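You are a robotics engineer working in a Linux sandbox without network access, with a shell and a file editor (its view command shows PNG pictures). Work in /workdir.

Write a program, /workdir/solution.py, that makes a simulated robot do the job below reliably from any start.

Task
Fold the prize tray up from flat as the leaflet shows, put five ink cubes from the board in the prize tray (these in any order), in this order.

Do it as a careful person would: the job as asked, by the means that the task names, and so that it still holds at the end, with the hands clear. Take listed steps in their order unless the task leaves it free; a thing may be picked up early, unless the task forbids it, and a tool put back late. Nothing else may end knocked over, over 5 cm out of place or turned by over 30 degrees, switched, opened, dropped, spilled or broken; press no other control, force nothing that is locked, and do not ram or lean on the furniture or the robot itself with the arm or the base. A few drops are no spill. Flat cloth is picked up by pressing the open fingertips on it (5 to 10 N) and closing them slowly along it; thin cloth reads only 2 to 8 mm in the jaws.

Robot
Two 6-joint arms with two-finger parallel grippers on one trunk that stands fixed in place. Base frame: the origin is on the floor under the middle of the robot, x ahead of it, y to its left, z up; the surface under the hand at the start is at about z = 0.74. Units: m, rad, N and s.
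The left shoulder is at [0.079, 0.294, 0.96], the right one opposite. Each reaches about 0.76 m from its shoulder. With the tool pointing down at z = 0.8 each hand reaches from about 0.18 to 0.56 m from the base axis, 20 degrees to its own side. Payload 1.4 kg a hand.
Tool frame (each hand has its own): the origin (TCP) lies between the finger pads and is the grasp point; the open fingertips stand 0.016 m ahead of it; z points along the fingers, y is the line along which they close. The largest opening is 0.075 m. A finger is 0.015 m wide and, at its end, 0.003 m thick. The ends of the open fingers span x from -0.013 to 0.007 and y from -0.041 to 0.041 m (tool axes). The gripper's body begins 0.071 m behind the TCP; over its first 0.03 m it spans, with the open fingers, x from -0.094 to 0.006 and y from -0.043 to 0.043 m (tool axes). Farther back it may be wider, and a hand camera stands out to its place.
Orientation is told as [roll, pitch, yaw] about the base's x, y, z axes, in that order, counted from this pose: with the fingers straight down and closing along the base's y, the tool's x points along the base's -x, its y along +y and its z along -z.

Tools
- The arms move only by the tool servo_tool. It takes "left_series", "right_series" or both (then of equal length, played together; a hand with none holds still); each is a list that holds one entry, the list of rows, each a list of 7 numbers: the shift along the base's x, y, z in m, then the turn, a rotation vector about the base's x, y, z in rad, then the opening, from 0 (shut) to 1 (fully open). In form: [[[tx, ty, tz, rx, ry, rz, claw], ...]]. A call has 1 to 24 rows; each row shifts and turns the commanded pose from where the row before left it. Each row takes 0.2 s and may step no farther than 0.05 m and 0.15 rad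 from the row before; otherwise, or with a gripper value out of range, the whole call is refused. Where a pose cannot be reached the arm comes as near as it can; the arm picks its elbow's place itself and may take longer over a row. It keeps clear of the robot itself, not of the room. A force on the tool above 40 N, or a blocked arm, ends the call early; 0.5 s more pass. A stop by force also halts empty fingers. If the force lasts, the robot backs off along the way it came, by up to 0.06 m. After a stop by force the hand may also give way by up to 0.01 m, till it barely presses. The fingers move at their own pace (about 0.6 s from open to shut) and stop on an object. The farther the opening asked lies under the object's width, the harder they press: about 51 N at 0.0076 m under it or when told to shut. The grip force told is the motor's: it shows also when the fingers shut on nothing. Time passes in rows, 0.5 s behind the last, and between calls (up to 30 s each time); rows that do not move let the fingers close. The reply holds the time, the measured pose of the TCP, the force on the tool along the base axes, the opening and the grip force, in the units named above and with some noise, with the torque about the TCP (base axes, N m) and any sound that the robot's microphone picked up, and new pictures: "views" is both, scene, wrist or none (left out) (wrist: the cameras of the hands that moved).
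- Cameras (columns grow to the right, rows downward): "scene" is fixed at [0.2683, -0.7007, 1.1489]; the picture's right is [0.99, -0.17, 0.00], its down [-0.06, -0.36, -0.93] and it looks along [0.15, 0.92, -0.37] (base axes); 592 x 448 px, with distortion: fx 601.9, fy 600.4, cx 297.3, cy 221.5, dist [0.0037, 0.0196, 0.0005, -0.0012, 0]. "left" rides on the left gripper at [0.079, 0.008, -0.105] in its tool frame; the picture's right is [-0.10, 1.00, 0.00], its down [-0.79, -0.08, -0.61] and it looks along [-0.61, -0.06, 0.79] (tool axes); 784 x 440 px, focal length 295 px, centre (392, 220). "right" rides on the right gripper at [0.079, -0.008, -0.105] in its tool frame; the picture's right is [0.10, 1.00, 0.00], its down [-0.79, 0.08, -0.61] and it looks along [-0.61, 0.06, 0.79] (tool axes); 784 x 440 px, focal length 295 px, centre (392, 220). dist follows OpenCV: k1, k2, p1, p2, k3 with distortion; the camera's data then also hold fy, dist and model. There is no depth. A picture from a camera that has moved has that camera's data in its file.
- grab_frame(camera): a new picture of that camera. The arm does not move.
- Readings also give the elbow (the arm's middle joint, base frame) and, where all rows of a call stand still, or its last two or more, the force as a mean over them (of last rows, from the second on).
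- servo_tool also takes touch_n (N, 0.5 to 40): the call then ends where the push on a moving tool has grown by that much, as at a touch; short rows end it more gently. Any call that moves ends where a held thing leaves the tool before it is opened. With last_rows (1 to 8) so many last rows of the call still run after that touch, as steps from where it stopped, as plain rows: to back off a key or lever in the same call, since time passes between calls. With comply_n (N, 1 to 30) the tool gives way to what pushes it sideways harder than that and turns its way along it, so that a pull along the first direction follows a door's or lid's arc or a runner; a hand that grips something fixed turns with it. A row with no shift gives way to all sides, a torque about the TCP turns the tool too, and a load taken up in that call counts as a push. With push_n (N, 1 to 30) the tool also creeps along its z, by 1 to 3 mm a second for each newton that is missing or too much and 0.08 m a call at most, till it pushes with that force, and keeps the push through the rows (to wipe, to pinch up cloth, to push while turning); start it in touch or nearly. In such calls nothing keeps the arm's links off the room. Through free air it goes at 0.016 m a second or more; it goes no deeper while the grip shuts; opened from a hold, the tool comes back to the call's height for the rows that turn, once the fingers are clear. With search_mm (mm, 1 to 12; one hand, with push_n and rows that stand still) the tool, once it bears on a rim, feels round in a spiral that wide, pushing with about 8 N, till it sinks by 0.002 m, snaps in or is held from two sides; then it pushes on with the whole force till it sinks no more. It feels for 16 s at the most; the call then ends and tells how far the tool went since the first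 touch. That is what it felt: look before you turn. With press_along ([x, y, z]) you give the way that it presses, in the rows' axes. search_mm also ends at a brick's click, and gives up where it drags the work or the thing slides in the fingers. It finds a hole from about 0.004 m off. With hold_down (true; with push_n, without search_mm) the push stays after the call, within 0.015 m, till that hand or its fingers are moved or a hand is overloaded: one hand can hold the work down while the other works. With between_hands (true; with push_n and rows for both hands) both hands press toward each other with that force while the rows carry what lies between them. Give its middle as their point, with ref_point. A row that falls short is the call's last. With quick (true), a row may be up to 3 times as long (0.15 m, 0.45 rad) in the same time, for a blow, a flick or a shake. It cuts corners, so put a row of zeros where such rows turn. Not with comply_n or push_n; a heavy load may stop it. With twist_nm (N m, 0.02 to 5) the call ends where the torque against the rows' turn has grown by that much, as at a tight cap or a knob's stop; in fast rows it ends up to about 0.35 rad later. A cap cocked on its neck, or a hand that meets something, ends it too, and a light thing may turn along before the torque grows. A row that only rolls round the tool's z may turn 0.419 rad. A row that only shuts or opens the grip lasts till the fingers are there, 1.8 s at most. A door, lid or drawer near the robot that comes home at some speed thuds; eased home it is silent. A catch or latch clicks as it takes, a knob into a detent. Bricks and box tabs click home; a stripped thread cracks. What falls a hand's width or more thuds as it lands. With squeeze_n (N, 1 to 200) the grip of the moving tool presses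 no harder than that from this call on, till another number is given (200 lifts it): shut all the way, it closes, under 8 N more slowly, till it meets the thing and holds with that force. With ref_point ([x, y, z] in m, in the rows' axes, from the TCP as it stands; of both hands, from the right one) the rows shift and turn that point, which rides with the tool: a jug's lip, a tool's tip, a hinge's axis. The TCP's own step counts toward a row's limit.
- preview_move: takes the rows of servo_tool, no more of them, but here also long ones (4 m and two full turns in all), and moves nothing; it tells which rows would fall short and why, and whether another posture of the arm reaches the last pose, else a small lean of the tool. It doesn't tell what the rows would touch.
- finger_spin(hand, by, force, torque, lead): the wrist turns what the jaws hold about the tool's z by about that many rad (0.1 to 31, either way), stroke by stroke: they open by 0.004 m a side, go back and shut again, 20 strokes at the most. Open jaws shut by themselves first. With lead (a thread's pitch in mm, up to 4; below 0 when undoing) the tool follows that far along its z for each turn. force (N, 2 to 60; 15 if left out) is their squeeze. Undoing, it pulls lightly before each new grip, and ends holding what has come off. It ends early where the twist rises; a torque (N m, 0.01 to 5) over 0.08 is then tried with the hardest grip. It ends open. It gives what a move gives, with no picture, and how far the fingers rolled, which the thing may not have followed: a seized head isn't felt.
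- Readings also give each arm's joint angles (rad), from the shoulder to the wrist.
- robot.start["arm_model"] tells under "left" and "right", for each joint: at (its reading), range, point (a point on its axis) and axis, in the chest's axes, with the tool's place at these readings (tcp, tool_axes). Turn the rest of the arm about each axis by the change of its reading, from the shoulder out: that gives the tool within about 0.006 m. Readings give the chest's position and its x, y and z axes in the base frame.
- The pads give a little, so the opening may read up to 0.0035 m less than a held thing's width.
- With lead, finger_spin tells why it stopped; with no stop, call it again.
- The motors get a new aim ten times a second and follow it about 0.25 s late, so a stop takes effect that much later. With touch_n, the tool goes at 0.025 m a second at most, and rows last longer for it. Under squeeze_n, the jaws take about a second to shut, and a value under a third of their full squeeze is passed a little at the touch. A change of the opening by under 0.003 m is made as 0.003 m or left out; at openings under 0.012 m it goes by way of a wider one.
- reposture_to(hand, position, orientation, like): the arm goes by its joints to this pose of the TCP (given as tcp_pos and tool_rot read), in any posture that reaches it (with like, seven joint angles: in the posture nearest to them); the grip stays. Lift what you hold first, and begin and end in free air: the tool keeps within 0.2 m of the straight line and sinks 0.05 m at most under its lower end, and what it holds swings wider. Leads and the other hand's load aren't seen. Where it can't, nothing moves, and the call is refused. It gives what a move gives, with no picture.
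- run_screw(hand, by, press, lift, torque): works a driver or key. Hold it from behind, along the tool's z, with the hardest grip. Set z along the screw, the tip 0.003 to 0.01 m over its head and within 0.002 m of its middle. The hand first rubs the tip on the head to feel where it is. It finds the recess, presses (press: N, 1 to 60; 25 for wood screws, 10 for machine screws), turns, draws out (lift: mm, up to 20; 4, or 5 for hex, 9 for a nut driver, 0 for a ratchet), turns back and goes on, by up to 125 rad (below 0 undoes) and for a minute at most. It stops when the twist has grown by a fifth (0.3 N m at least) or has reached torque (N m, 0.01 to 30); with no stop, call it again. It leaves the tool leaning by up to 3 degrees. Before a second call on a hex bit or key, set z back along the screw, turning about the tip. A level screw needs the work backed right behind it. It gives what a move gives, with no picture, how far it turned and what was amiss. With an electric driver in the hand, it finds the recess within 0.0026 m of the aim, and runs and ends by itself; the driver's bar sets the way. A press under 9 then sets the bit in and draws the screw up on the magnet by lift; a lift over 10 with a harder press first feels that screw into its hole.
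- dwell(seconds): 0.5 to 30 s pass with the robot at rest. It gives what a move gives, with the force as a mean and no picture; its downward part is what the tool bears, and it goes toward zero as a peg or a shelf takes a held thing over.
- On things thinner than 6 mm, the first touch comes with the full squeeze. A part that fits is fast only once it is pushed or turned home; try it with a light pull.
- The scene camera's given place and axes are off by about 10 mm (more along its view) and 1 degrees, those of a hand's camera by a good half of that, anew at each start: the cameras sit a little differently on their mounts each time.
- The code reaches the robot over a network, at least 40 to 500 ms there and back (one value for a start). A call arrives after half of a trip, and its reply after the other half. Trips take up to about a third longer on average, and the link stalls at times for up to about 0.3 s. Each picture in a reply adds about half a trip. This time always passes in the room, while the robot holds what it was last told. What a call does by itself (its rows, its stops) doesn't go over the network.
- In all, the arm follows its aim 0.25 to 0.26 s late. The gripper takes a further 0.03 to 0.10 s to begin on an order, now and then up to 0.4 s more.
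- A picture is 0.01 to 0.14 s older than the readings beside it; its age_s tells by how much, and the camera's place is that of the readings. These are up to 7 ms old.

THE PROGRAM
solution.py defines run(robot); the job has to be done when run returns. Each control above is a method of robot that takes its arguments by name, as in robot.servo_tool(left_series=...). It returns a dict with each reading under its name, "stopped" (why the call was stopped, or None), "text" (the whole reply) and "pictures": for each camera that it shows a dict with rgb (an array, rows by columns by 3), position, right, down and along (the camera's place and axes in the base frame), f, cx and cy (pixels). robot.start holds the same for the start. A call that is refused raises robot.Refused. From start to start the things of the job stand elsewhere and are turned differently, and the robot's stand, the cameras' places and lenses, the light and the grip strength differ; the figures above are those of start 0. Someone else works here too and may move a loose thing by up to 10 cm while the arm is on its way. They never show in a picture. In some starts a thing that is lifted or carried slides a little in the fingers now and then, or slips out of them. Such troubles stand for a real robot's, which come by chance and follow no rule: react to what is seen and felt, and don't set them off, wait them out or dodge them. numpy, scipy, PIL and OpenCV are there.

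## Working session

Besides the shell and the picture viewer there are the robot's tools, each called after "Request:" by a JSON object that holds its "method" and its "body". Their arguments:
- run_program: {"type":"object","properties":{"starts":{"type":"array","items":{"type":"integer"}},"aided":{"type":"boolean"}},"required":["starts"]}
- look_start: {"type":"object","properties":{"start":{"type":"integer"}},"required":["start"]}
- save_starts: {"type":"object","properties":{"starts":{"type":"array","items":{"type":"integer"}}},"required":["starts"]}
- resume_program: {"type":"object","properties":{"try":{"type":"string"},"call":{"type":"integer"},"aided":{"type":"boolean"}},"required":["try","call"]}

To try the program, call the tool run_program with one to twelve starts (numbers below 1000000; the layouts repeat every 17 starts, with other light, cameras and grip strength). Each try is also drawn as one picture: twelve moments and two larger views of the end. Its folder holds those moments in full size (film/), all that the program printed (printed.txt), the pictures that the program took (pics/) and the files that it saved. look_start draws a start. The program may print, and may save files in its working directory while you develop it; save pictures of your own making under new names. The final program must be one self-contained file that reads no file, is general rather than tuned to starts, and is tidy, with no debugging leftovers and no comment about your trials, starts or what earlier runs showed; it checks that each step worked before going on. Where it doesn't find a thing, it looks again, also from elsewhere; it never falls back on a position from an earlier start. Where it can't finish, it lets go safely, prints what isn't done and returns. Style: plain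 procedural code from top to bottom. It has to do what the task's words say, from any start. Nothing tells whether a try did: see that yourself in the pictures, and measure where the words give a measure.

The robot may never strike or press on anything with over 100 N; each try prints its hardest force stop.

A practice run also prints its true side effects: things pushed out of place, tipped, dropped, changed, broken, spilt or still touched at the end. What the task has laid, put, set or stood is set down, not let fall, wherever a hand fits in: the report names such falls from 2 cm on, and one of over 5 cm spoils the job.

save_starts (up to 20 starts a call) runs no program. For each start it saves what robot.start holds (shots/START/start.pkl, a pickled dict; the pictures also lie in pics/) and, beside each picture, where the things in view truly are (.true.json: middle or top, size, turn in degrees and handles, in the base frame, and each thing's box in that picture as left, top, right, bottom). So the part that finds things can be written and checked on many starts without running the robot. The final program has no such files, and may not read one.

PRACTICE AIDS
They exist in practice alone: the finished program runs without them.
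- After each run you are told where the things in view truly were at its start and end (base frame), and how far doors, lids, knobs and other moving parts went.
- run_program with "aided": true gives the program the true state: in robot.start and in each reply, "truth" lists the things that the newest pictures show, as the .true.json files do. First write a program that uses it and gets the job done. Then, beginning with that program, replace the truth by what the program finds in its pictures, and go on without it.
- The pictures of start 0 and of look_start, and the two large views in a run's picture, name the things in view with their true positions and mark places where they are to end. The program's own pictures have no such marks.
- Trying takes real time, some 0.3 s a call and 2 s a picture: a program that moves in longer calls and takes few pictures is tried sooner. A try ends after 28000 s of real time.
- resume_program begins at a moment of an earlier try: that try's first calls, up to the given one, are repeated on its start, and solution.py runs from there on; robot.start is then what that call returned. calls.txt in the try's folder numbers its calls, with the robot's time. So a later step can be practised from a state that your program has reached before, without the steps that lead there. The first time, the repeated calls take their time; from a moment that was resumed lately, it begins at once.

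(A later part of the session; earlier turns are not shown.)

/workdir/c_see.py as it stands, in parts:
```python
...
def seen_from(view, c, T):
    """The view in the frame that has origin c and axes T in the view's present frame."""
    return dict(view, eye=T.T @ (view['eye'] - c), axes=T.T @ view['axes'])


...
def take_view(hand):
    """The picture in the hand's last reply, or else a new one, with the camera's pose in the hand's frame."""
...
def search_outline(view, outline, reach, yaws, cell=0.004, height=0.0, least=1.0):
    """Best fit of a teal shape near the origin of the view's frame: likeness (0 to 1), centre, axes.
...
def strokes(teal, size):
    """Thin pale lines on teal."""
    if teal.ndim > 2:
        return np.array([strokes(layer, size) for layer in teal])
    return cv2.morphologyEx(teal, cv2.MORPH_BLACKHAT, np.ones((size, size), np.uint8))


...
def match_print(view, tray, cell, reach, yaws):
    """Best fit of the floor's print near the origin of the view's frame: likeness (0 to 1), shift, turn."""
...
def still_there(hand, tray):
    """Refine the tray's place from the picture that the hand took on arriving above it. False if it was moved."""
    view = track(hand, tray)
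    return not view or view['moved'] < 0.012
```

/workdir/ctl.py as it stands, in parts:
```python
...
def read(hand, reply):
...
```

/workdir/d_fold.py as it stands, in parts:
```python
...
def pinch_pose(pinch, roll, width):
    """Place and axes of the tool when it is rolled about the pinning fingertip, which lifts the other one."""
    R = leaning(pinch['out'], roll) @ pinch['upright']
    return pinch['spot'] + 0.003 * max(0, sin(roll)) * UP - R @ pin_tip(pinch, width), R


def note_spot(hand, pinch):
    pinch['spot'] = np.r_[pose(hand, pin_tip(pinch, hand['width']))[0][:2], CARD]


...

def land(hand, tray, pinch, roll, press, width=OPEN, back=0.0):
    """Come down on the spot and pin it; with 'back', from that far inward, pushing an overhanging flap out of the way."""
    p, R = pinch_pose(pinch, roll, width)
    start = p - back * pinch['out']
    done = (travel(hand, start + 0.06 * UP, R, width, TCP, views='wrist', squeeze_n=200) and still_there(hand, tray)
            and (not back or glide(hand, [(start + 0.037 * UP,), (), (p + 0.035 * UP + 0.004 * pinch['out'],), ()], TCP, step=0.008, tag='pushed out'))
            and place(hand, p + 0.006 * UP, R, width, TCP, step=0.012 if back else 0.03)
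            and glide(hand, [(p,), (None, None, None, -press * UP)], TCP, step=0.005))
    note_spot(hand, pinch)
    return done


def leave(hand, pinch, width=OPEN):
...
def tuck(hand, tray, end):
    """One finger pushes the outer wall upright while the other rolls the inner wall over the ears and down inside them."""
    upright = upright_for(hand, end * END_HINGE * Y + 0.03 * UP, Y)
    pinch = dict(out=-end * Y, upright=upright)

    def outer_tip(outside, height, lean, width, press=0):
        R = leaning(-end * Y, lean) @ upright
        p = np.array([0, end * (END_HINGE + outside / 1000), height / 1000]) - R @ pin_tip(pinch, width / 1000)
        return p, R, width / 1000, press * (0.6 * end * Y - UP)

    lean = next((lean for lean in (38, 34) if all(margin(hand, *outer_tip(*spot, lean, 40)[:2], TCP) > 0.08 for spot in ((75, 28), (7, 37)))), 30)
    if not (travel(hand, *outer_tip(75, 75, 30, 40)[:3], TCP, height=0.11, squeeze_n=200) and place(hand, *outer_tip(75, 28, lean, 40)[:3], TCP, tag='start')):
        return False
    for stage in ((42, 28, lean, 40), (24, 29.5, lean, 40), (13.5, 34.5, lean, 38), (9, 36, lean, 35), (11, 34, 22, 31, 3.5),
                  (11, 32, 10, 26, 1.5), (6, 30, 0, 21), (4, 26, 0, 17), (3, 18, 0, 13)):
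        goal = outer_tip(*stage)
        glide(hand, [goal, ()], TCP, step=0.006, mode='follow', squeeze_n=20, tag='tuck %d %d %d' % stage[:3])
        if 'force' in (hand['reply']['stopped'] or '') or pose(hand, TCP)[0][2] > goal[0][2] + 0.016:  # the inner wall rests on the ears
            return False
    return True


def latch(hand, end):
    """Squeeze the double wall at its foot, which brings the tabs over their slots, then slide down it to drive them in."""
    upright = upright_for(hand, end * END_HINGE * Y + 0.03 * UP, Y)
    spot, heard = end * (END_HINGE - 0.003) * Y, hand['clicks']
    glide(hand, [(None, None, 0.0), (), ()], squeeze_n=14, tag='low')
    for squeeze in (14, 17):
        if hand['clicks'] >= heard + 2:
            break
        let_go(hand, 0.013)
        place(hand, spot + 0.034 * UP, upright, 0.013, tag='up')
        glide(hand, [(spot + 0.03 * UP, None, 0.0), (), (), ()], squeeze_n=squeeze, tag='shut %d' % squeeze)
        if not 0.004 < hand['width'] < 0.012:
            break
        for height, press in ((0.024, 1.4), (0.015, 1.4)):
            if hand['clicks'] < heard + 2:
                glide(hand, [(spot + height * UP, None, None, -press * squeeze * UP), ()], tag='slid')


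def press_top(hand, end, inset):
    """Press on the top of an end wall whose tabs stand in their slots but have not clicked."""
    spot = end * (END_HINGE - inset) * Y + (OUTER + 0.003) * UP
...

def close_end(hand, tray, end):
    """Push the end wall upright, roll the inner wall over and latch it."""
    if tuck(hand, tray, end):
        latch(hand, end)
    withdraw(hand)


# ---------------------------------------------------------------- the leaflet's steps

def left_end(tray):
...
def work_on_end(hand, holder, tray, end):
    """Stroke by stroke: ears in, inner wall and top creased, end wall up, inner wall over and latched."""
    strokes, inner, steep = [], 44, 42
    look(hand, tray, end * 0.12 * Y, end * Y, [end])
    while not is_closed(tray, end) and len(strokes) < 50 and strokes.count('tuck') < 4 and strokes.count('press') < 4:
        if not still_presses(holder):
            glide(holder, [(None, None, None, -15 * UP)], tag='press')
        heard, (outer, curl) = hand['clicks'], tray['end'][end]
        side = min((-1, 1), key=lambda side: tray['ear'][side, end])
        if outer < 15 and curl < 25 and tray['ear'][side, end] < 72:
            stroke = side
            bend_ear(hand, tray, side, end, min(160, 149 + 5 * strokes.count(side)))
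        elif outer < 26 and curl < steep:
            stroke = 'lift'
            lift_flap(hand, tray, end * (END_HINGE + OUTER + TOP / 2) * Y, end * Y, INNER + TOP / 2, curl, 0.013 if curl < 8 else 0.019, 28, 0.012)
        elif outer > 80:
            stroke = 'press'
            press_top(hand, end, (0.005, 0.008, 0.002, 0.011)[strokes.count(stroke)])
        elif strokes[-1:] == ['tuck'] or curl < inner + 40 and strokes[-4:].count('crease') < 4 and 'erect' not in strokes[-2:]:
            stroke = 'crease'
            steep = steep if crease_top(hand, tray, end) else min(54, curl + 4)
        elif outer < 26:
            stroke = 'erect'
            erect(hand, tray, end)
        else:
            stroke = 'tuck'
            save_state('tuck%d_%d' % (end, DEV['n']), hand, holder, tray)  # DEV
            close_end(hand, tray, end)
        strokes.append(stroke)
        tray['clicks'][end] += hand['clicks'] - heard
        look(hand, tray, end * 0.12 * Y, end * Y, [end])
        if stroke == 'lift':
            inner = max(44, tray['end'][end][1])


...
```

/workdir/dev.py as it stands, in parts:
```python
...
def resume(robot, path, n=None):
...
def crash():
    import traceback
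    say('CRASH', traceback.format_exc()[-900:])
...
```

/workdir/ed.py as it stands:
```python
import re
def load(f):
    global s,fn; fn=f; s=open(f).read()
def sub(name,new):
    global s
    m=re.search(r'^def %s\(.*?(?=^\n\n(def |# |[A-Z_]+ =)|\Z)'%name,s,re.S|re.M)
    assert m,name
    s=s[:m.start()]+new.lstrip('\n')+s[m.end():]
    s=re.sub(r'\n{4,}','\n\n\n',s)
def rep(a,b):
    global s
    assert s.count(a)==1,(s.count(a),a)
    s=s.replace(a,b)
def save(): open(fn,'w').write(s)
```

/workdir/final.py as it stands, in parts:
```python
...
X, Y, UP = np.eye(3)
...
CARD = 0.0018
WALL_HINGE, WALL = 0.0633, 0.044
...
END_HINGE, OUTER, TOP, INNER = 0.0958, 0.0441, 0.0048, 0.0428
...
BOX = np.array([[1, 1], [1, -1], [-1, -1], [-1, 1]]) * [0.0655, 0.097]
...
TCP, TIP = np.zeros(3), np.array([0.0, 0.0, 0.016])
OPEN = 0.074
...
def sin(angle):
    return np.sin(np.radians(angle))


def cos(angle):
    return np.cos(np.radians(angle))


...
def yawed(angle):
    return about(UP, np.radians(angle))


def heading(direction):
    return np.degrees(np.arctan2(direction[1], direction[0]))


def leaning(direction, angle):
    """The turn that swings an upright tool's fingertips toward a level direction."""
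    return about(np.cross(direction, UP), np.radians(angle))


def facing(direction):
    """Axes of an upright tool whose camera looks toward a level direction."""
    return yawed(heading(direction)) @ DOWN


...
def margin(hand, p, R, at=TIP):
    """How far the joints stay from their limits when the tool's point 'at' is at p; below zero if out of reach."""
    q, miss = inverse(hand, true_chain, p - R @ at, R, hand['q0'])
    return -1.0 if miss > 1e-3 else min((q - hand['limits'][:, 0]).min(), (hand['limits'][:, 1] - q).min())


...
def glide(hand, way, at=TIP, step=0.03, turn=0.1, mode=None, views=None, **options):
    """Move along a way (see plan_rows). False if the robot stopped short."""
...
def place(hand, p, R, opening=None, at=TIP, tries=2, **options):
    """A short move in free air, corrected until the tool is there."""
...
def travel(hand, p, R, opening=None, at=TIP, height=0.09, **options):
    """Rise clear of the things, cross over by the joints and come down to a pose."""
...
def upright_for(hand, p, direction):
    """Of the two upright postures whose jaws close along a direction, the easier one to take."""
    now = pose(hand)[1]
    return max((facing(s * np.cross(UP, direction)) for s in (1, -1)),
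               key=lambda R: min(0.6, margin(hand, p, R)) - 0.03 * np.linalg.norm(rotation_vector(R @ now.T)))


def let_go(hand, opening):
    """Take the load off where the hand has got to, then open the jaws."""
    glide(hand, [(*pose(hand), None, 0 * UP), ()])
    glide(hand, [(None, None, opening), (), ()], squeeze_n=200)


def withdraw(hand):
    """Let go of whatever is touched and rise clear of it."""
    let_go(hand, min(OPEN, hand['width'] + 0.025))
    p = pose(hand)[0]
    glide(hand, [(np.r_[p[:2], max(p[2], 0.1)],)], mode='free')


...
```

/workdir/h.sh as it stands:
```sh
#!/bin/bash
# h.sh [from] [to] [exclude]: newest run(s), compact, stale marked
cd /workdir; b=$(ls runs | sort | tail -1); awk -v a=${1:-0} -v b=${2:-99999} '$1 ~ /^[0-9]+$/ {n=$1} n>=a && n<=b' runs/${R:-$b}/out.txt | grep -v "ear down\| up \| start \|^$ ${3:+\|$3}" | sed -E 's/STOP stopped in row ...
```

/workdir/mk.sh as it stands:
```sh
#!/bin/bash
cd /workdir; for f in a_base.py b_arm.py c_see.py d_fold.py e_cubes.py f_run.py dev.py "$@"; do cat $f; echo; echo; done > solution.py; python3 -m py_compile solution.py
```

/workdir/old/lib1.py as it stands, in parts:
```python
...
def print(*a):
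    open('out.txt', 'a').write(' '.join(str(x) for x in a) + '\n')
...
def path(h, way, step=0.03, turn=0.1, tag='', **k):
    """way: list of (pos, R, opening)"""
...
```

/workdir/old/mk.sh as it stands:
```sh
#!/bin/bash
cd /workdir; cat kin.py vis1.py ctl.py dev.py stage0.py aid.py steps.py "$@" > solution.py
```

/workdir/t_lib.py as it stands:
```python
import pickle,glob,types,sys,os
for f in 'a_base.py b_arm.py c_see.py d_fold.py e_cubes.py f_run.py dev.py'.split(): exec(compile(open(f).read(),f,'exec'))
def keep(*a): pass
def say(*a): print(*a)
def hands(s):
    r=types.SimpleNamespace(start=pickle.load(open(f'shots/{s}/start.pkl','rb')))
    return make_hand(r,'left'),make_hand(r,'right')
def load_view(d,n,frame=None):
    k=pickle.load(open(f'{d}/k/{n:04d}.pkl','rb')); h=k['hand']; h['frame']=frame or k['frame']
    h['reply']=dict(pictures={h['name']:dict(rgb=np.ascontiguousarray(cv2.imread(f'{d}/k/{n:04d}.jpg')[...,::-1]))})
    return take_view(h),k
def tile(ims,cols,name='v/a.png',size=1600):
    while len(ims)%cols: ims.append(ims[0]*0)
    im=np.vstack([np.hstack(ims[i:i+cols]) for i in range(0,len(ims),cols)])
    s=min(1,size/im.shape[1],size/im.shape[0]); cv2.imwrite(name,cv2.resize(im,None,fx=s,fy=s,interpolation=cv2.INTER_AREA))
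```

Request:
{"method": "resume_program", "body": {"try": "065_start35", "call": 535, "aided": true}}

```text
start 35: the program ran to its end; ended at 1331 s after 16 calls; force stops 0; side effects: prize tray is still touched; picture: runs/067_start35/film.png
truly, at the start (base frame, m): prize tray middle [0.468, 0.127, 0.741], turned -110.0 degrees; ink cube middle [0.38, -0.225, 0.76], turned -102.0 degrees; prize tray inside top [0.471, 0.126, 0.742], turned -110.0 degrees; ink cube middle [0.469, -0.158, 0.76], turned -101.0 degrees; ink cube middle [0.39, -0.147, 0.76], turned -94.0 degrees; ink cube middle [0.544, -0.207, 0.76], turned -93.0 degrees; ink cube middle [0.459, -0.235, 0.76], turned -95.0 degrees; prize tray right front ear middle [0.347, 0.042, 0.741], turned to 0.0 degrees (shut 90.0, open 0.0); prize tray front wall middle [0.387, 0.157, 0.741], turned to 0.0 degrees (shut 90.0, open 0.0); board middle [0.464, -0.196, 0.745], turned -97.0 degrees; prize tray right outer wall middle [0.428, 0.017, 0.741], turned to 0.0 degrees (shut 90.0, open 0.0); prize tray right wall top middle [0.419, -0.006, 0.741], turned to 0.0 degrees (shut 90.0, open 0.0); prize tray right inner wall middle [0.411, -0.029, 0.741], turned to 0.0 degrees (shut 90.0, open 0.0); prize tray right back ear middle [0.506, -0.015, 0.741], turned to 0.0 degrees (shut 90.0, open 0.0); prize tray left front ear middle [0.43, 0.27, 0.741], turned to 0.0 degrees (shut 90.0, open 0.0); prize tray back wall middle [0.548, 0.098, 0.741], turned to 0.0 degrees (shut 90.0, open 0.0)
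truly, at the end (base frame, m): prize tray middle [0.396, 0.121, 0.741], turned -91.0 degrees; ink cube middle [0.38, -0.225, 0.76], turned -102.0 degrees; prize tray inside top [0.4, 0.121, 0.742], turned -91.0 degrees; ink cube middle [0.39, -0.147, 0.76], turned -94.0 degrees; ink cube middle [0.459, -0.235, 0.76], turned -95.0 degrees; prize tray right outer wall middle [0.394, 0.003, 0.741], turned to 0.8 degrees (shut 90.0, open 0.0); prize tray right wall top middle [0.394, -0.021, 0.742], turned to 1.0 degrees (shut 90.0, open 0.0); prize tray right front ear middle [0.327, 0.001, 0.761], turned to -0.6 degrees (shut 90.0, open 0.0); prize tray right back ear middle [0.462, -0.001, 0.761], turned to -0.4 degrees (shut 90.0, open 0.0); prize tray left inner wall middle [0.398, 0.229, 0.794], turned to 50.3 degrees (shut 90.0, open 0.0); prize tray right inner wall middle [0.393, -0.045, 0.743], turned to 0.7 degrees (shut 90.0, open 0.0); prize tray front wall middle [0.329, 0.122, 0.763], turned to 81.1 degrees (shut 90.0, open 0.0); prize tray back wall middle [0.464, 0.12, 0.763], turned to 78.9 degrees (shut 90.0, open 0.0); prize tray left wall top middle [0.398, 0.245, 0.777], turned to 38.2 degrees (shut 90.0, open 0.0); prize tray left back ear middle [0.438, 0.219, 0.766], turned to 78.8 degrees (shut 90.0, open 0.0); prize tray left outer wall middle [0.398, 0.231, 0.758], turned to 50.6 degrees (shut 90.0, open 0.0)
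truly, parts that move: prize tray right front ear turns from 90 (shut) to 0 (open) degrees: 0 at the start, -0.6 to 0 on the way, -0.6 at the end; prize tray front wall turns from 90 (shut) to 0 (open) degrees: 0 at the start, 0 to 81.1 on the way, 81.1 at the end; prize tray right outer wall turns from 90 (shut) to 0 (open) degrees: 0 at the start, 0 to 0.9 on the way, 0.8 at the end; prize tray right wall top turns from 90 (shut) to 0 (open) degrees: 0 at the start, 0 to 1 on the way, 1 at the end; prize tray right inner wall turns from 90 (shut) to 0 (open) degrees: 0 at the start, 0 to 0.8 on the way, 0.7 at the end; prize tray right back ear turns from 90 (shut) to 0 (open) degrees: 0 at the start, -0.5 to 0 on the way, -0.4 at the end; prize tray left front ear turns from 90 (shut) to 0 (open) degrees: 0 at the start, 0 to 114.8 on the way, 82 at the end; prize tray back wall turns from 90 (shut) to 0 (open) degrees: 0 at the start, 0 to 78.9 on the way, 78.9 at the end
```

```bash
cd /workdir; ./h.sh 0 | cut -c1-150
```

```text
539 tuck 42 28 38 e -0,1,0 F 3,2,-1 w39.6 | lbe:76 lfe:82 liw:55 low:44 lwt:49 
540 tuck 24 29 38 e -0,0,1 F 4,2,-0 w39.6 | lbe:84 lfe:94 liw:57 low:56 lwt:50 
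541 tuck 13 34 38 e -0,2,-1 F 4,2,-0 w39.6 | lbe:82 lfe:93 liw:56 low:64 lwt:46 
542 tuck 9 36 38 e -0,1,-0 F 4,4,-1 w36.8 | lbe:85 lfe:91 liw:50 low:74 lwt:43 
543 tuck 11 34 22 e 0,-2,6 F 4,-1,4 w31.2 | lbe:88 lfe:105 liw:54 low:85 lwt:39 
544 tuck 11 32 10 e 0,-7,9 F -2,-1,11 w26.4 | lbe:98 lfe:115 liw:64 low:92 lwt:32 
545 tuck 6 30 0 e 1,-4,15 F -4,-2,20 w23.2 | lbe:100 lfe:114 liw:79 low:93 lwt:20 
546 tuck 4 26 0 e -2,-2,16 F 0,-4,29 w21.8 | lbe:98 lfe:112 liw:92 low:92 lwt:10 
549 away e -1,2,-7 F -1,0,-2 w46.4 | lbe:79 lfe:82 liw:50 low:51 lwt:38 
551 == 396,121,-91 bw:79 fw:81 lbe:79 lfe:82? liw:50 low:51 lwt:38 SEEN w 83 80 [-1: e 0 0 o 0 c 0] [+1: e 87 87 o 50 c 90]
```

```bash
cd /workdir && python3 - <<'E'
exec(open('ed.py').read())
load('d_fold.py')
sub('land','''
def land(hand, tray, pinch, roll, press, width=OPEN, back=0.0):
    """Come down on the spot and pin it; with 'back', from that far inward, pushing an overhanging flap out of the way."""
    p, R = pinch_pose(pinch, roll, width)
    way = [(p - inward * pinch['out'] + height * UP,) for inward, height in ((back, 0.043), (min(back, 0.01), 0.043), (-0.004, 0.033))]
    done = (travel(hand, p - back * pinch['out'] + 0.06 * UP, R, width, TCP, views='wrist', squeeze_n=200) and still_there(hand, tray)
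            and (not back or glide(hand, way + [()], TCP, step=0.008, tag='pushed out'))
            and place(hand, p + 0.006 * UP, R, width, TCP, step=0.012 if back else 0.03)
            and glide(hand, [(p,), (None, None, None, -press * UP)], TCP, step=0.005))
    note_spot(hand, pinch)
    return done
''')
sub('close_end','''
def close_end(hand, tray, end):
    """Push the end wall upright, roll the inner wall over and latch it. False if that didn't get past the ears."""
    passed = tuck(hand, tray, end)
    if passed:
        latch(hand, end)
    withdraw(hand)
    return passed
''')
rep("""    glide(hand, [(None, None, 0.0), (), ()], squeeze_n=14, tag='low')
""","""    for squeeze in (14, 32):
        if hand['width'] > 0.0068:
            glide(hand, [(None, None, 0.0), (), (), ()], squeeze_n=squeeze, tag='low')
""")
rep("strokes.count('tuck') < 4 and strokes.count('press') < 4:","max(strokes.count(stroke) for stroke in ('tuck', 'jam', 'press')) < 4:")
rep("elif strokes[-1:] == ['tuck'] or curl < inner + 40 and strokes[-4:].count('crease') < 4 and 'erect' not in strokes[-2:]:",
    "elif strokes[-2:] == ['tuck'] * 2 or curl < inner + 40 and strokes[-4:] != ['crease'] * 4 and not {'erect', 'tuck', 'jam'} & set(strokes[-1:]):")
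rep("""            stroke = 'tuck'
""","")
rep("            close_end(hand, tray, end)\n","            stroke = 'tuck' if close_end(hand, tray, end) else 'jam'\n")
save()
E
cat > x9.py <<'E'
def run(robot):
    left, right, tray = resume(robot, '/workdir/runs/065_start35/tuck1_617.pkl', 631)
    try:
        work_on_end(left, right, tray, 1)
    except ValueError: crash()
E
./mk.sh x9.py
```

```text
(no output)
```

Request:
{"method": "resume_program", "body": {"try": "065_start35", "call": 631, "aided": true}}

```text
start 35: the program ran to its end; ended at 1640 s after 69 calls; force stops 1, the hardest at 40 N; side effects: prize tray is still touched; picture: runs/068_start35/film.png
truly, at the start (base frame, m): prize tray middle [0.468, 0.127, 0.741], turned -110.0 degrees; ink cube middle [0.38, -0.225, 0.76], turned -102.0 degrees; prize tray inside top [0.471, 0.126, 0.742], turned -110.0 degrees; ink cube middle [0.469, -0.158, 0.76], turned -101.0 degrees; ink cube middle [0.39, -0.147, 0.76], turned -94.0 degrees; ink cube middle [0.544, -0.207, 0.76], turned -93.0 degrees; ink cube middle [0.459, -0.235, 0.76], turned -95.0 degrees; prize tray right front ear middle [0.347, 0.042, 0.741], turned to 0.0 degrees (shut 90.0, open 0.0); prize tray front wall middle [0.387, 0.157, 0.741], turned to 0.0 degrees (shut 90.0, open 0.0); board middle [0.464, -0.196, 0.745], turned -97.0 degrees; prize tray right outer wall middle [0.428, 0.017, 0.741], turned to 0.0 degrees (shut 90.0, open 0.0); prize tray right wall top middle [0.419, -0.006, 0.741], turned to 0.0 degrees (shut 90.0, open 0.0); prize tray right inner wall middle [0.411, -0.029, 0.741], turned to 0.0 degrees (shut 90.0, open 0.0); prize tray right back ear middle [0.506, -0.015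, 0.741], turned to 0.0 degrees (shut 90.0, open 0.0); prize tray left front ear middle [0.43, 0.27, 0.741], turned to 0.0 degrees (shut 90.0, open 0.0); prize tray back wall middle [0.548, 0.098, 0.741], turned to 0.0 degrees (shut 90.0, open 0.0)
truly, at the end (base frame, m): prize tray middle [0.403, 0.124, 0.741], turned -92.0 degrees; ink cube middle [0.38, -0.225, 0.76], turned -102.0 degrees; prize tray inside top [0.407, 0.124, 0.742], turned -92.0 degrees; ink cube middle [0.469, -0.158, 0.76], turned -101.0 degrees; ink cube middle [0.39, -0.147, 0.76], turned -94.0 degrees; ink cube middle [0.544, -0.207, 0.76], turned -93.0 degrees; ink cube middle [0.459, -0.235, 0.76], turned -95.0 degrees; prize tray right outer wall middle [0.398, 0.006, 0.741], turned to 0.7 degrees (shut 90.0, open 0.0); prize tray right wall top middle [0.397, -0.018, 0.742], turned to 1.0 degrees (shut 90.0, open 0.0); prize tray right back ear middle [0.463, 0.001, 0.762], turned to -0.3 degrees (shut 90.0, open 0.0); prize tray right front ear middle [0.333, 0.005, 0.762], turned to -0.4 degrees (shut 90.0, open 0.0); prize tray right inner wall middle [0.396, -0.042, 0.742], turned to 0.5 degrees (shut 90.0, open 0.0); prize tray left wall top middle [0.406, 0.218, 0.785], turned to 90.6 degrees (shut 90.0, open 0.0); prize tray back wall middle [0.467, 0.122, 0.763], turned to 86.9 degrees (shut 90.0, open 0.0); prize tray front wall middle [0.338, 0.126, 0.763], turned to 86.8 degrees (shut 90.0, open 0.0); prize tray left inner wall middle [0.406, 0.215, 0.763], turned to 89.8 degrees (shut 90.0, open 0.0)
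truly, parts that move: prize tray right front ear turns from 90 (shut) to 0 (open) degrees: 0 at the start, -0.6 to 0 on the way, -0.4 at the end; prize tray front wall turns from 90 (shut) to 0 (open) degrees: 0 at the start, 0 to 86.8 on the way, 86.8 at the end; prize tray right outer wall turns from 90 (shut) to 0 (open) degrees: 0 at the start, 0 to 2.1 on the way, 0.7 at the end; prize tray right wall top turns from 90 (shut) to 0 (open) degrees: 0 at the start, 0 to 1.7 on the way, 1 at the end; prize tray right inner wall turns from 90 (shut) to 0 (open) degrees: 0 at the start, 0 to 0.8 on the way, 0.5 at the end; prize tray right back ear turns from 90 (shut) to 0 (open) degrees: 0 at the start, -0.5 to 0 on the way, -0.3 at the end; prize tray left front ear turns from 90 (shut) to 0 (open) degrees: 0 at the start, 0 to 117.2 on the way, 89.5 at the end; prize tray back wall turns from 90 (shut) to 0 (open) degrees: 0 at the start, 0 to 86.9 on the way, 86.9 at the end
```

```bash
cd /workdir; ./h.sh 0 | cut -c1-150 | head -70
```

```text
633 == 402,124,-92 bw:81 fw:81 lbe:81 lfe:82? liw:37 low:51? lwt:58 SEEN w 83 81 [-1: e 0 0 o 0 c 0] [+1: e 131 120 o 52 c 96]
STATE tuck1_634 call 634 real 225 cpu 1
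638 tuck 42 28 38 e -2,2,0 F 3,2,-2 w39.8 | lbe:81 lfe:82 liw:37 low:52 lwt:59 
639 tuck 24 29 38 e -1,-1,-0 F 6,3,-1 w39.8 | lbe:83 lfe:84 liw:39 low:64 lwt:64 
640 tuck 13 34 38 e -0,1,-1 F 3,3,-1 w36.8 | lbe:84 lfe:84 liw:38 low:68 lwt:60 
641 tuck 9 36 38 e -0,0,-1 F 4,2,-2 w33.8 | lbe:87 lfe:87 liw:37 low:78 lwt:58 
642 tuck 11 34 22 e 0,2,4 F 4,1,3 w31.0 | lbe:87 lfe:87 liw:58 low:77 lwt:47 
643 tuck 11 32 10 e 1,-0,-0 F -4,-1,5 w25.6 | lbe:89 lfe:89 liw:85 low:82 lwt:45 
644 tuck 6 30 0 e -3,7,-10 F -4,-0,1 w19.8 | lbe:89 lfe:89 liw:88 low:89 lwt:82 
645 tuck 4 26 0 e -1,2,-2 F -2,-1,-2 w17.0 | lbe:89 lfe:89 liw:78 low:88 lwt:82 
646 tuck 3 18 0 e -1,2,5 F 2,-1,6 w12.0 | lbe:90 lfe:90 liw:82 low:90 lwt:84 
647 low e -1,1,6 F 5,-0,6 w10.0 | lbe:91 lfe:91 liw:92 low:91 lwt:78 
648 low e -2,2,6 F 0,2,6 w5.8 | lbe:90 lfe:90 liw:107 low:90 lwt:73 
653 shut 14 e -1,1,3 F 1,1,2 w8.2 | lbe:92 lfe:92 liw:94 low:91 lwt:76 
654 slid e -3,1,6 F 5,1,22 w8.0 | lbe:92 lfe:92 liw:95 low:91 lwt:76 
655 slid e -4,1,14 F 3,0,25 w8.0 | lbe:92 lfe:92 liw:96 low:91 lwt:76 
660 shut 17 e -1,1,2 F 2,0,3 w7.4 | lbe:92 lfe:92 liw:99 low:91 lwt:74 
661 slid e -4,2,5 F 1,1,26 w7.0 | lbe:92 lfe:92 liw:101 low:91 lwt:73 
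662 slid e -5,2,12 F 1,1,29 w7.0 | lbe:92 lfe:92 liw:102 low:91 lwt:73 
665 away e -5,2,-7 F -2,0,-2 w32.0 | lbe:82 lfe:82 liw:54 low:51 lwt:57 
667 == 402,124,-92 bw:83 fw:81 lbe:82 lfe:82? liw:54 low:51? lwt:57 SEEN w 83 84 [-1: e 0 0 o 0 c 0] [+1: e 130 121 o 54 c 104]
STATE tuck1_668 call 668 real 297 cpu 2
672 tuck 42 28 38 e -1,-1,-1 F 3,2,-1 w40.2 | lbe:82 lfe:82 liw:54 low:51 lwt:57 
673 tuck 24 29 38 e -1,0,0 F 4,1,-1 w40.2 | lbe:82 lfe:82 liw:54 low:51 lwt:57 
674 tuck 13 34 38 e -1,2,-1 F 3,2,-1 w37.4 | lbe:85 lfe:84 liw:51 low:66 lwt:56 
675 tuck 9 36 38 e -0,-1,1 F 4,2,-1 w34.4 | lbe:87 lfe:87 liw:51 low:79 lwt:55 
676 tuck 11 34 22 e 0,3,1 F 2,0,3 w31.6 | lbe:88 lfe:88 liw:62 low:74 lwt:50 
677 tuck 11 32 10 e 0,1,4 F -1,-1,8 w26.2 | lbe:88 lfe:88 liw:87 low:78 lwt:36 
678 tuck 6 30 0 e -0,5,-8 F -0,-1,3 w21.2 | lbe:89 lfe:89 liw:94 low:89 lwt:72 
679 tuck 4 26 0 e -0,2,-4 F 3,-2,-1 w18.4 | lbe:89 lfe:89 liw:86 low:88 lwt:74 
680 tuck 3 18 0 e -0,2,0 F -4,0,2 w13.6 | lbe:89 lfe:89 liw:88 low:89 lwt:80 
681 low e -1,3,0 F -5,0,2 w6.0 | lbe:90 lfe:90 liw:108 low:90 lwt:72 
686 shut 14 e -0,2,5 F 4,-0,4 w7.8 | lbe:91 lfe:92 liw:94 low:91 lwt:76 
687 slid e -1,2,8 F 2,-1,20 w8.0 H14 | lbe:91 lfe:92 liw:94 low:91 lwt:76 
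688 slid e -2,2,14 F 1,1,23 w8.4 | lbe:92 lfe:92 liw:94 low:91 lwt:76 
693 shut 17 e -1,1,4 F 0,-0,3 w7.8 | lbe:92 lfe:92 liw:97 low:91 lwt:75 
694 slid e -2,2,2 F 1,-0,22 w8.0 H14 | lbe:92 lfe:92 liw:101 low:91 lwt:73 
695 slid e -5,3,-13 F 1,0,17 w6.0 H14 heard: click, click | lbe:90 lfe:90 liw:90 low:90 lwt:91 
698 away e 1,-2,-2 F 2,-0,-2 w30.8 | lbe:90 lfe:90 liw:90 low:89 lwt:91 
700 == 403,124,-92 bw:87 fw:87 lbe:90 lfe:90? liw:90 low:89? lwt:91 SEEN w 88 87 [-1: e 0 0 o 0 c 0] [+1: e 130 84 o 88 c 190]
```

```bash
cd /workdir && python3 - <<'E'
exec(open('ed.py').read())
load('d_fold.py')
sub('latch','''
def latch(hand, end):
    """Squeeze the double wall, which brings the tabs over their slots, then slide down it to drive them in."""
    upright = upright_for(hand, end * END_HINGE * Y + 0.03 * UP, Y)
    spot, heard = end * (END_HINGE - 0.003) * Y, hand['clicks']
    for height, squeeze in ((0.02, 13), (0.03, 14), (0.03, 17)):
        if hand['clicks'] >= heard + 2:
            break
        if hand['width'] < 0.009 or height > 0.02:
            let_go(hand, 0.013)
            place(hand, spot + (height + 0.004) * UP, upright, 0.013, tag='up')
        for force in (squeeze, 32):
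            if hand['width'] > 0.0068:
                glide(hand, [(spot + height * UP, None, 0.0), (), (), ()], squeeze_n=force, tag='shut %d' % force)
        if not 0.004 < hand['width'] < 0.012:
            break
        for drop in (0.006, 0.013):
            if hand['clicks'] < heard + 2:
                glide(hand, [(), (spot + (height - drop) * UP, None, None, -1.45 * squeeze * UP), ()], squeeze_n=squeeze, tag='slid')
''')
rep("        if hand['width'] < 0.009 or height > 0.02:\n","        if height > 0.02:\n")
rep("(4, 26, 0, 17), (3, 18, 0, 13))","(4, 26, 0, 17), (3.5, 20, 0, 13))")
save()
E
./mk.sh x9.py
```

```text
(no output)
```

Request:
{"method": "resume_program", "body": {"try": "065_start35", "call": 631, "aided": true}}

```text
start 35: the program ran to its end; ended at 1553 s after 22 calls; force stops 0; side effects: prize tray is still touched; picture: runs/069_start35/film.png
truly, at the start (base frame, m): prize tray middle [0.468, 0.127, 0.741], turned -110.0 degrees; ink cube middle [0.38, -0.225, 0.76], turned -102.0 degrees; prize tray inside top [0.471, 0.126, 0.742], turned -110.0 degrees; ink cube middle [0.469, -0.158, 0.76], turned -101.0 degrees; ink cube middle [0.39, -0.147, 0.76], turned -94.0 degrees; ink cube middle [0.544, -0.207, 0.76], turned -93.0 degrees; ink cube middle [0.459, -0.235, 0.76], turned -95.0 degrees; prize tray right front ear middle [0.347, 0.042, 0.741], turned to 0.0 degrees (shut 90.0, open 0.0); prize tray front wall middle [0.387, 0.157, 0.741], turned to 0.0 degrees (shut 90.0, open 0.0); board middle [0.464, -0.196, 0.745], turned -97.0 degrees; prize tray right outer wall middle [0.428, 0.017, 0.741], turned to 0.0 degrees (shut 90.0, open 0.0); prize tray right wall top middle [0.419, -0.006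, 0.741], turned to 0.0 degrees (shut 90.0, open 0.0); prize tray right inner wall middle [0.411, -0.029, 0.741], turned to 0.0 degrees (shut 90.0, open 0.0); prize tray right back ear middle [0.506, -0.015, 0.741], turned to 0.0 degrees (shut 90.0, open 0.0); prize tray left front ear middle [0.43, 0.27, 0.741], turned to 0.0 degrees (shut 90.0, open 0.0); prize tray back wall middle [0.548, 0.098, 0.741], turned to 0.0 degrees (shut 90.0, open 0.0)
truly, at the end (base frame, m): prize tray middle [0.403, 0.122, 0.741], turned -93.0 degrees; ink cube middle [0.38, -0.225, 0.76], turned -102.0 degrees; prize tray inside top [0.407, 0.121, 0.742], turned -93.0 degrees; ink cube middle [0.469, -0.158, 0.76], turned -101.0 degrees; ink cube middle [0.39, -0.147, 0.76], turned -94.0 degrees; ink cube middle [0.544, -0.207, 0.76], turned -93.0 degrees; ink cube middle [0.459, -0.235, 0.76], turned -95.0 degrees; prize tray right outer wall middle [0.398, 0.004, 0.741], turned to 0.1 degrees (shut 90.0, open 0.0); prize tray right wall top middle [0.397, -0.02, 0.741], turned to 1.0 degrees (shut 90.0, open 0.0); prize tray right back ear middle [0.463, -0.002, 0.762], turned to -0.4 degrees (shut 90.0, open 0.0); prize tray right front ear middle [0.333, 0.004, 0.762], turned to -0.5 degrees (shut 90.0, open 0.0); prize tray left wall top middle [0.408, 0.215, 0.785], turned to 91.7 degrees (shut 90.0, open 0.0); prize tray right inner wall middle [0.396, -0.044, 0.742], turned to 0.6 degrees (shut 90.0, open 0.0); prize tray back wall middle [0.468, 0.119, 0.763], turned to 86.9 degrees (shut 90.0, open 0.0); prize tray front wall middle [0.339, 0.125, 0.763], turned to 86.9 degrees (shut 90.0, open 0.0); prize tray left inner wall middle [0.408, 0.213, 0.763], turned to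 88.8 degrees (shut 90.0, open 0.0)
truly, parts that move: prize tray right front ear turns from 90 (shut) to 0 (open) degrees: 0 at the start, -0.5 to 0 on the way, -0.5 at the end; prize tray front wall turns from 90 (shut) to 0 (open) degrees: 0 at the start, 0 to 86.9 on the way, 86.9 at the end; prize tray right outer wall turns from 90 (shut) to 0 (open) degrees: 0 at the start, 0 to 1.2 on the way, 0.1 at the end; prize tray right wall top turns from 90 (shut) to 0 (open) degrees: 0 at the start, 0 to 1.3 on the way, 1 at the end; prize tray right inner wall turns from 90 (shut) to 0 (open) degrees: 0 at the start, 0 to 0.6 on the way, 0.6 at the end; prize tray right back ear turns from 90 (shut) to 0 (open) degrees: 0 at the start, -0.4 to 0 on the way, -0.4 at the end; prize tray left front ear turns from 90 (shut) to 0 (open) degrees: 0 at the start, 0 to 89.6 on the way, 89.5 at the end; prize tray back wall turns from 90 (shut) to 0 (open) degrees: 0 at the start, 0 to 86.9 on the way, 86.9 at the end
```

```bash
cd /workdir; ./h.sh 645 | cut -c1-150 | head -70
```

```text
645 tuck 4 26 0 e -2,1,-1 F 2,-0,-2 w16.4 H1 | t1 lbe:89 lfe:89 liw:77 low:88 lwt:84 
646 tuck 3 20 0 e -0,1,1 F 4,-1,2 w11.6 H0 | lbe:89 lfe:90 liw:89 low:89 lwt:81 
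647 shut 13 e -0,1,-0 F -1,0,3 w6.0 H-0 | lbe:90 lfe:90 liw:108 low:90 lwt:72 
648 slid e -3,2,-12 F 1,-1,12 w6.2 H1 heard: click, click | lbe:90 lfe:90 liw:89 low:90 lwt:92 
651 away e -1,-2,-4 F -0,0,-2 w31.2 H-1 | lbe:90? lfe:90 liw:89 low:89 lwt:92 
653 == 403,122,-93 bw:87 fw:87 lbe:90? lfe:90? liw:89 low:89? lwt:92 SEEN w 88 87 [-1: e 0 0 o 0 c 0] [+1: e 129 84 o 88 c 190]
```

```bash
cd /workdir; python3 - <<'E'
exec(open('t_lib.py').read())
L,R=hands(0)
for closed in (0,1):
  print('closed',closed)
  for x in (0.33,0.36,0.39,0.42,0.45,0.48):
    row=[]
    for y in (-0.02,0.02,0.06,0.1,0.14,0.18,0.22,0.25,0.28,0.31):
        R['frame']=dict(c=np.array([x,y,0.74]),T=np.eye(3)); end=1; best=[]
        for lean in (26,32,38):
            along = 0.076 - WALL * sin(lean) / cos(lean) if closed else 0.066
            spot = -along * end * Y + CARD * UP
            A = leaning(yawed(-25) @ (end * Y), lean) @ facing(end * X)
            best.append(min(margin(R, spot, A), margin(R, spot - 0.07 * A[:, 2], A)))
        L['frame']=R['frame']; up=upright_for(L,END_HINGE*Y+0.03*UP,Y)
        m=min(margin(L,(END_HINGE+0.06)*Y+0.04*UP,leaning(-Y,38)@up),margin(L,(END_HINGE-0.01)*Y+0.045*UP,leaning(-Y,38)@up))
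        row.append('%5.2f/%5.2f'%(max(best),m))
    print(x,' '.join(row))
E
grep -h "\-\- settle" runs/062_start4[056]/out.txt | head; for s in 40 45 46; do grep "STATE held" -B3 runs/062_start$s/out.txt | grep " hold " | sed 's/.*|//' | cut -c1-14 | paste -sd' '; grep -A14 CRASH runs/062_start$s/out.txt | grep -E "Error|Refused" | sort | uniq -c; done
```

```text
closed 0
0.33  0.73/ 0.87  0.80/ 0.87  0.89/ 0.87  1.00/ 0.87  1.12/ 0.75  1.15/ 0.63  1.10/ 0.51  1.06/ 0.43  1.02/ 0.34  0.97/ 0.24
0.36  0.86/ 0.87  0.92/ 0.87  1.00/ 0.87  1.11/ 0.81  1.22/ 0.70  1.19/ 0.58  1.13/ 0.47  1.09/ 0.38  1.02/ 0.28  0.84/ 0.18
0.39  0.99/ 0.87  1.05/ 0.87  1.13/ 0.86  1.20/ 0.75  1.20/ 0.64  1.17/ 0.53  1.10/ 0.41  1.03/ 0.31  0.89/ 0.21  0.67/ 0.09
0.42  1.13/ 0.87  1.16/ 0.87  1.15/ 0.79  1.22/ 0.68  1.18/ 0.57  1.12/ 0.46  1.03/ 0.33  0.91/ 0.23  0.71/ 0.11  0.43/-0.03
0.45  1.10/ 0.87  1.13/ 0.79  1.17/ 0.70  1.15/ 0.60  1.12/ 0.49  1.04/ 0.37  0.90/ 0.23  0.72/ 0.11  0.46/-0.05 -1.00/-1.00
0.48  1.09/ 0.76  1.13/ 0.69  1.12/ 0.60  1.10/ 0.50  1.04/ 0.38  0.91/ 0.25  0.69/ 0.08  0.45/-1.00 -1.00/-1.00 -1.00/-1.00
closed 1
0.33  0.75/ 0.87  0.82/ 0.87  0.92/ 0.87  1.03/ 0.87  1.17/ 0.75  1.13/ 0.63  1.08/ 0.51  1.04/ 0.43  1.00/ 0.34  0.80/ 0.24
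0.36  0.87/ 0.87  0.94/ 0.87  1.03/ 0.87  1.15/ 0.81  1.21/ 0.70  1.16/ 0.58  1.10/ 0.47  1.03/ 0.38  0.88/ 0.28  0.64/ 0.18
0.39  1.01/ 0.87  1.07/ 0.87  1.16/ 0.86  1.19/ 0.75  1.20/ 0.64  1.13/ 0.53  1.04/ 0.41  0.93/ 0.31  0.71/ 0.21  0.41/ 0.09
0.42  1.15/ 0.87  1.16/ 0.87  1.17/ 0.79  1.20/ 0.68  1.15/ 0.57  1.07/ 0.46  0.94/ 0.33  0.75/ 0.23  0.49/ 0.11 -1.00/-0.03
0.45  1.11/ 0.87  1.15/ 0.79  1.18/ 0.70  1.14/ 0.60  1.07/ 0.49  0.98/ 0.37  0.75/ 0.23  0.52/ 0.11  0.03/-0.05 -1.00/-1.00
0.48  1.11/ 0.76  1.14/ 0.69  1.11/ 0.60  1.06/ 0.50  0.98/ 0.38  0.78/ 0.25  0.50/ 0.08  0.05/-1.00 -1.00/-1.00 -1.00/-1.00
-- settle [0.385 0.265 0.74 ] 0.469 -8.582
-- settle [0.385 0.295 0.74 ] 0.013 32.479
-- settle [0.38  0.285 0.74 ] 0.556 2.291
-- settle [0.38  0.285 0.74 ] 0.046 -0.653
-- settle [0.38  0.285 0.74 ] 0.063 1.271
-- settle [0.38  0.285 0.74 ] 0.092 -0.487
 424,282,-91 b  431,304,-91 b
      2     raise ValueError('an end wall has not latched')
      4     raise ValueError('the right hand cannot reach the tray')
      2 ValueError: an end wall has not latched
      4 ValueError: the right hand cannot reach the tray
 386,307,89 bw  389,314,89 bw  391,320,89 bw  393,325,89 bw  397,333,88 bw  404,323,88 bw
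      5     raise ValueError('an end wall has not latched')
      1     raise ValueError('the %s hand cannot reach a place that it needs' % hand['name'])
      5 ValueError: an end wall has not latched
      1 ValueError: the left hand cannot reach a place that it needs
 403,289,-90 b  390,288,-92 b  387,303,-91 b  401,289,-90 b  399,311,-90 b  401,289,-90 b
      6     raise ValueError('an end wall has not latched')
      2     raise ValueError('the %s hand cannot reach a place that it needs' % hand['name'])
      9 ValueError: an end wall has not latched
      2 ValueError: the right hand cannot reach a place that it needsgrep: warning: stray \ before -
```

```bash
cd /workdir && cat > t_box.py <<'E'
exec(open('t_lib.py').read())
import re
for s in sys.argv[1:]:
    d='runs/'+s
    n0=int(re.search(r'STATE end2 call (\d+)',open(d+'/out.txt').read()).group(1))
    tray=pickle.load(open(sorted(glob.glob(d+'/held*.pkl'),key=os.path.getmtime)[-1],'rb'))[2][2]
    out=[]
    for p in sorted(glob.glob(d+'/k/*.pkl')):
        n=int(p[-8:-4])
        if n<=n0 or len(out)>13: continue
        k=pickle.load(open(p,'rb'))
        if 'wall' not in k['frame']: continue
        t=k['known']['prize tray']
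        T=max((yawed(t['yaw']+a) for a in (90,-90)),key=lambda T:T[:,0]@tray['T'][:,0])
        fr=dict(tray,c=np.r_[t['centre'][:2],0.74],T=T)
        h=k['hand']; h['frame']=fr
        h['reply']=dict(pictures={h['name']:dict(rgb=np.ascontiguousarray(cv2.imread(f'{d}/k/{n:04d}.jpg')[...,::-1]))})
        view=take_view(h); yaws=range(-40,41,4)
        _, shift, turn = match_print(view, fr, 0.003, 0.15, yaws)
        l, more, further = match_print(seen_from(view, shift, turn), fr, 0.001, 0.005, np.arange(-4, 4.1, 1))
        a='P %.2f %s %.0f'%(l,((shift+turn@more)[:2]*1000).round(),heading((turn@further)[:,0]))
        for close in (0,1):
            if close: view['teal']=cv2.morphologyEx(view['teal'],cv2.MORPH_CLOSE,np.ones((15,15),np.uint8))
            l, shift, turn = search_outline(view, BOX, 0.15, range(-40,41,4), 0.003, WALL, 0.4)
            l2, s2, t2 = search_outline(view, BOX, 0.15, range(52,130,4), 0.003, WALL, 0.4)
            _, more, further = search_outline(seen_from(view, shift, turn), BOX, 0.005, range(-3, 4), 0.001, WALL, 0.1)
            a+=' | O %.2f (%.2f) %s %.0f'%(l,l2,((shift+turn@more)[:2]*1000).round(),heading((turn@further)[:,0]))
        out.append('%d%s%s %s'%(n,h['name'][0],'*' if h['grip']>8 else '',a))
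    print(s+'\n'+'\n'.join(out))
E
python3 t_box.py 062_start42 062_start41 062_start44 061_start32
```

```text
062_start42
719l P 0.84 [-11.  -5.] 0 | O 0.94 (0.69) [-9. -5.] 0 | O 0.95 (0.65) [-9. -5.] 0
720l P 0.84 [-12.  -6.] 0 | O 0.72 (0.63) [-18.  -6.] 0 | O 0.78 (0.59) [-17.  -6.] 0
721l P 0.78 [-11.  -6.] 0 | O 0.99 (0.71) [-8. -6.] 0 | O 1.00 (0.65) [-8. -5.] 1
735l* P 0.32 [ 5. 61.] -4 | O 0.75 (0.59) [-17.  -8.] 1 | O 0.81 (0.66) [-15.  -8.] 1
736l* P 0.61 [-12.  -7.] 1 | O 0.79 (0.62) [-16.  -5.] 1 | O 0.89 (0.66) [-14.  -5.] 1
737l* P 0.31 [ 8. 62.] -4 | O 0.81 (0.60) [-17.  -7.] 1 | O 0.89 (0.62) [-14.  -7.] 1
738l* P 0.59 [-12.  -6.] 1 | O 0.83 (0.60) [-15.  -6.] 1 | O 0.91 (0.65) [-14.  -6.] 0
748l P 0.82 [-11.  -6.] 1 | O 0.95 (0.69) [-8. -6.] 1 | O 0.95 (0.66) [-9. -6.] 1
749l P 0.84 [-12.  -7.] 1 | O 0.70 (0.64) [-18.  -7.] 1 | O 0.83 (0.61) [-14.  -7.] 1
750l P 0.78 [-11.  -6.] 1 | O 0.98 (0.71) [-8. -5.] 1 | O 0.99 (0.65) [-8. -5.] 1
763l* P 0.32 [ 7. 60.] 4 | O 0.76 (0.59) [-17.  -7.] 1 | O 0.82 (0.66) [-15.  -7.] 1
764l* P 0.61 [-12.  -7.] 1 | O 0.82 (0.61) [-15.  -6.] 1 | O 0.91 (0.66) [-14.  -6.] 0
765l* P 0.31 [11. 61.] 5 | O 0.80 (0.59) [-17.  -7.] 1 | O 0.88 (0.61) [-15.  -6.] 1
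766l* P 0.59 [-12.  -6.] 1 | O 0.82 (0.62) [-15.  -5.] 1 | O 0.90 (0.66) [-14.  -5.] 1
062_start41
693l P 0.77 [ 8. -1.] 0 | O 0.96 (0.71) [11. -1.] 0 | O 0.98 (0.66) [11. -1.] 0
694l P 0.82 [ 7. -2.] 0 | O 0.93 (0.66) [10. -2.] 1 | O 0.94 (0.65) [10. -2.] 1
695l P 0.37 [ 8. -1.] 0 | O 0.96 (0.73) [11. -2.] 0 | O 0.98 (0.69) [11. -2.] 0
706l* P 0.79 [ 6. -2.] 1 | O 0.87 (0.73) [9. 0.] 1 | O 0.90 (0.72) [8. 0.] 1
721l* P 0.52 [ 4. -2.] 0 | O 0.77 (0.66) [ 1. -3.] 0 | O 0.84 (0.71) [ 4. -3.] 0
737l* P 0.55 [ 6. -3.] -0 | O 0.79 (0.77) [ 7. -1.] 0 | O 0.80 (0.79) [ 7. -1.] 0
751r* P 0.51 [11. -3.] 0 | O 0.68 (0.35) [13. -6.] 1 | O 0.69 (0.38) [ 14. -34.] 1
767r* P 0.39 [12. -4.] 1 | O 0.67 (0.41) [ 9. -5.] 0 | O 0.69 (0.42) [ 9. -4.] 1
777l P 0.35 [10. -1.] 1 | O 0.97 (0.73) [12. -1.] 0 | O 0.98 (0.76) [12. -1.] 0
778l P 0.30 [ 8. -1.] 1 | O 0.95 (0.67) [11. -1.] 1 | O 0.96 (0.73) [10. -1.] 0
062_start44
583l P 0.75 [15. -3.] 0 | O 0.95 (0.72) [17. -3.] 0 | O 0.97 (0.67) [17. -3.] 0
584l P 0.80 [13. -5.] 0 | O 0.94 (0.68) [16. -5.] 1 | O 0.96 (0.67) [16. -5.] 1
585l P 0.41 [13. -3.] 0 | O 0.96 (0.73) [16. -2.] 1 | O 0.98 (0.70) [15. -3.] 0
596l* P 0.76 [13. -4.] 1 | O 0.91 (0.73) [15. -3.] 1 | O 0.92 (0.72) [14. -3.] 1
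612l* P 0.52 [11. -5.] 1 | O 0.78 (0.67) [ 8. -6.] 0 | O 0.85 (0.75) [10. -6.] 0
627l* P 0.49 [12. -4.] 1 | O 0.77 (0.80) [12. -2.] 1 | O 0.79 (0.82) [12. -2.] 1
642r* P 0.46 [14. -5.] 1 | O 0.71 (0.36) [17. -8.] 1 | O 0.73 (0.40) [17. -8.] 1
658r* P 0.43 [15. -6.] 0 | O 0.66 (0.42) [14. -6.] 0 | O 0.70 (0.43) [14. -6.] 0
668l P 0.36 [15. -3.] 1 | O 0.95 (0.71) [18. -3.] 1 | O 0.97 (0.72) [17. -3.] 1
669l P 0.26 [-34. -83.] -37 | O 0.89 (0.71) [16. -4.] 1 | O 0.90 (0.77) [16. -4.] 1Traceback (most recent call last):
  File "/workdir/t_box.py", line 28, in <module>
    out.append('%d%s%s %s'%(n,h['name'][0],'*' if h['grip']>8 else '',a))
                                                  ~^^^^^^^^
KeyError: 'grip'
```

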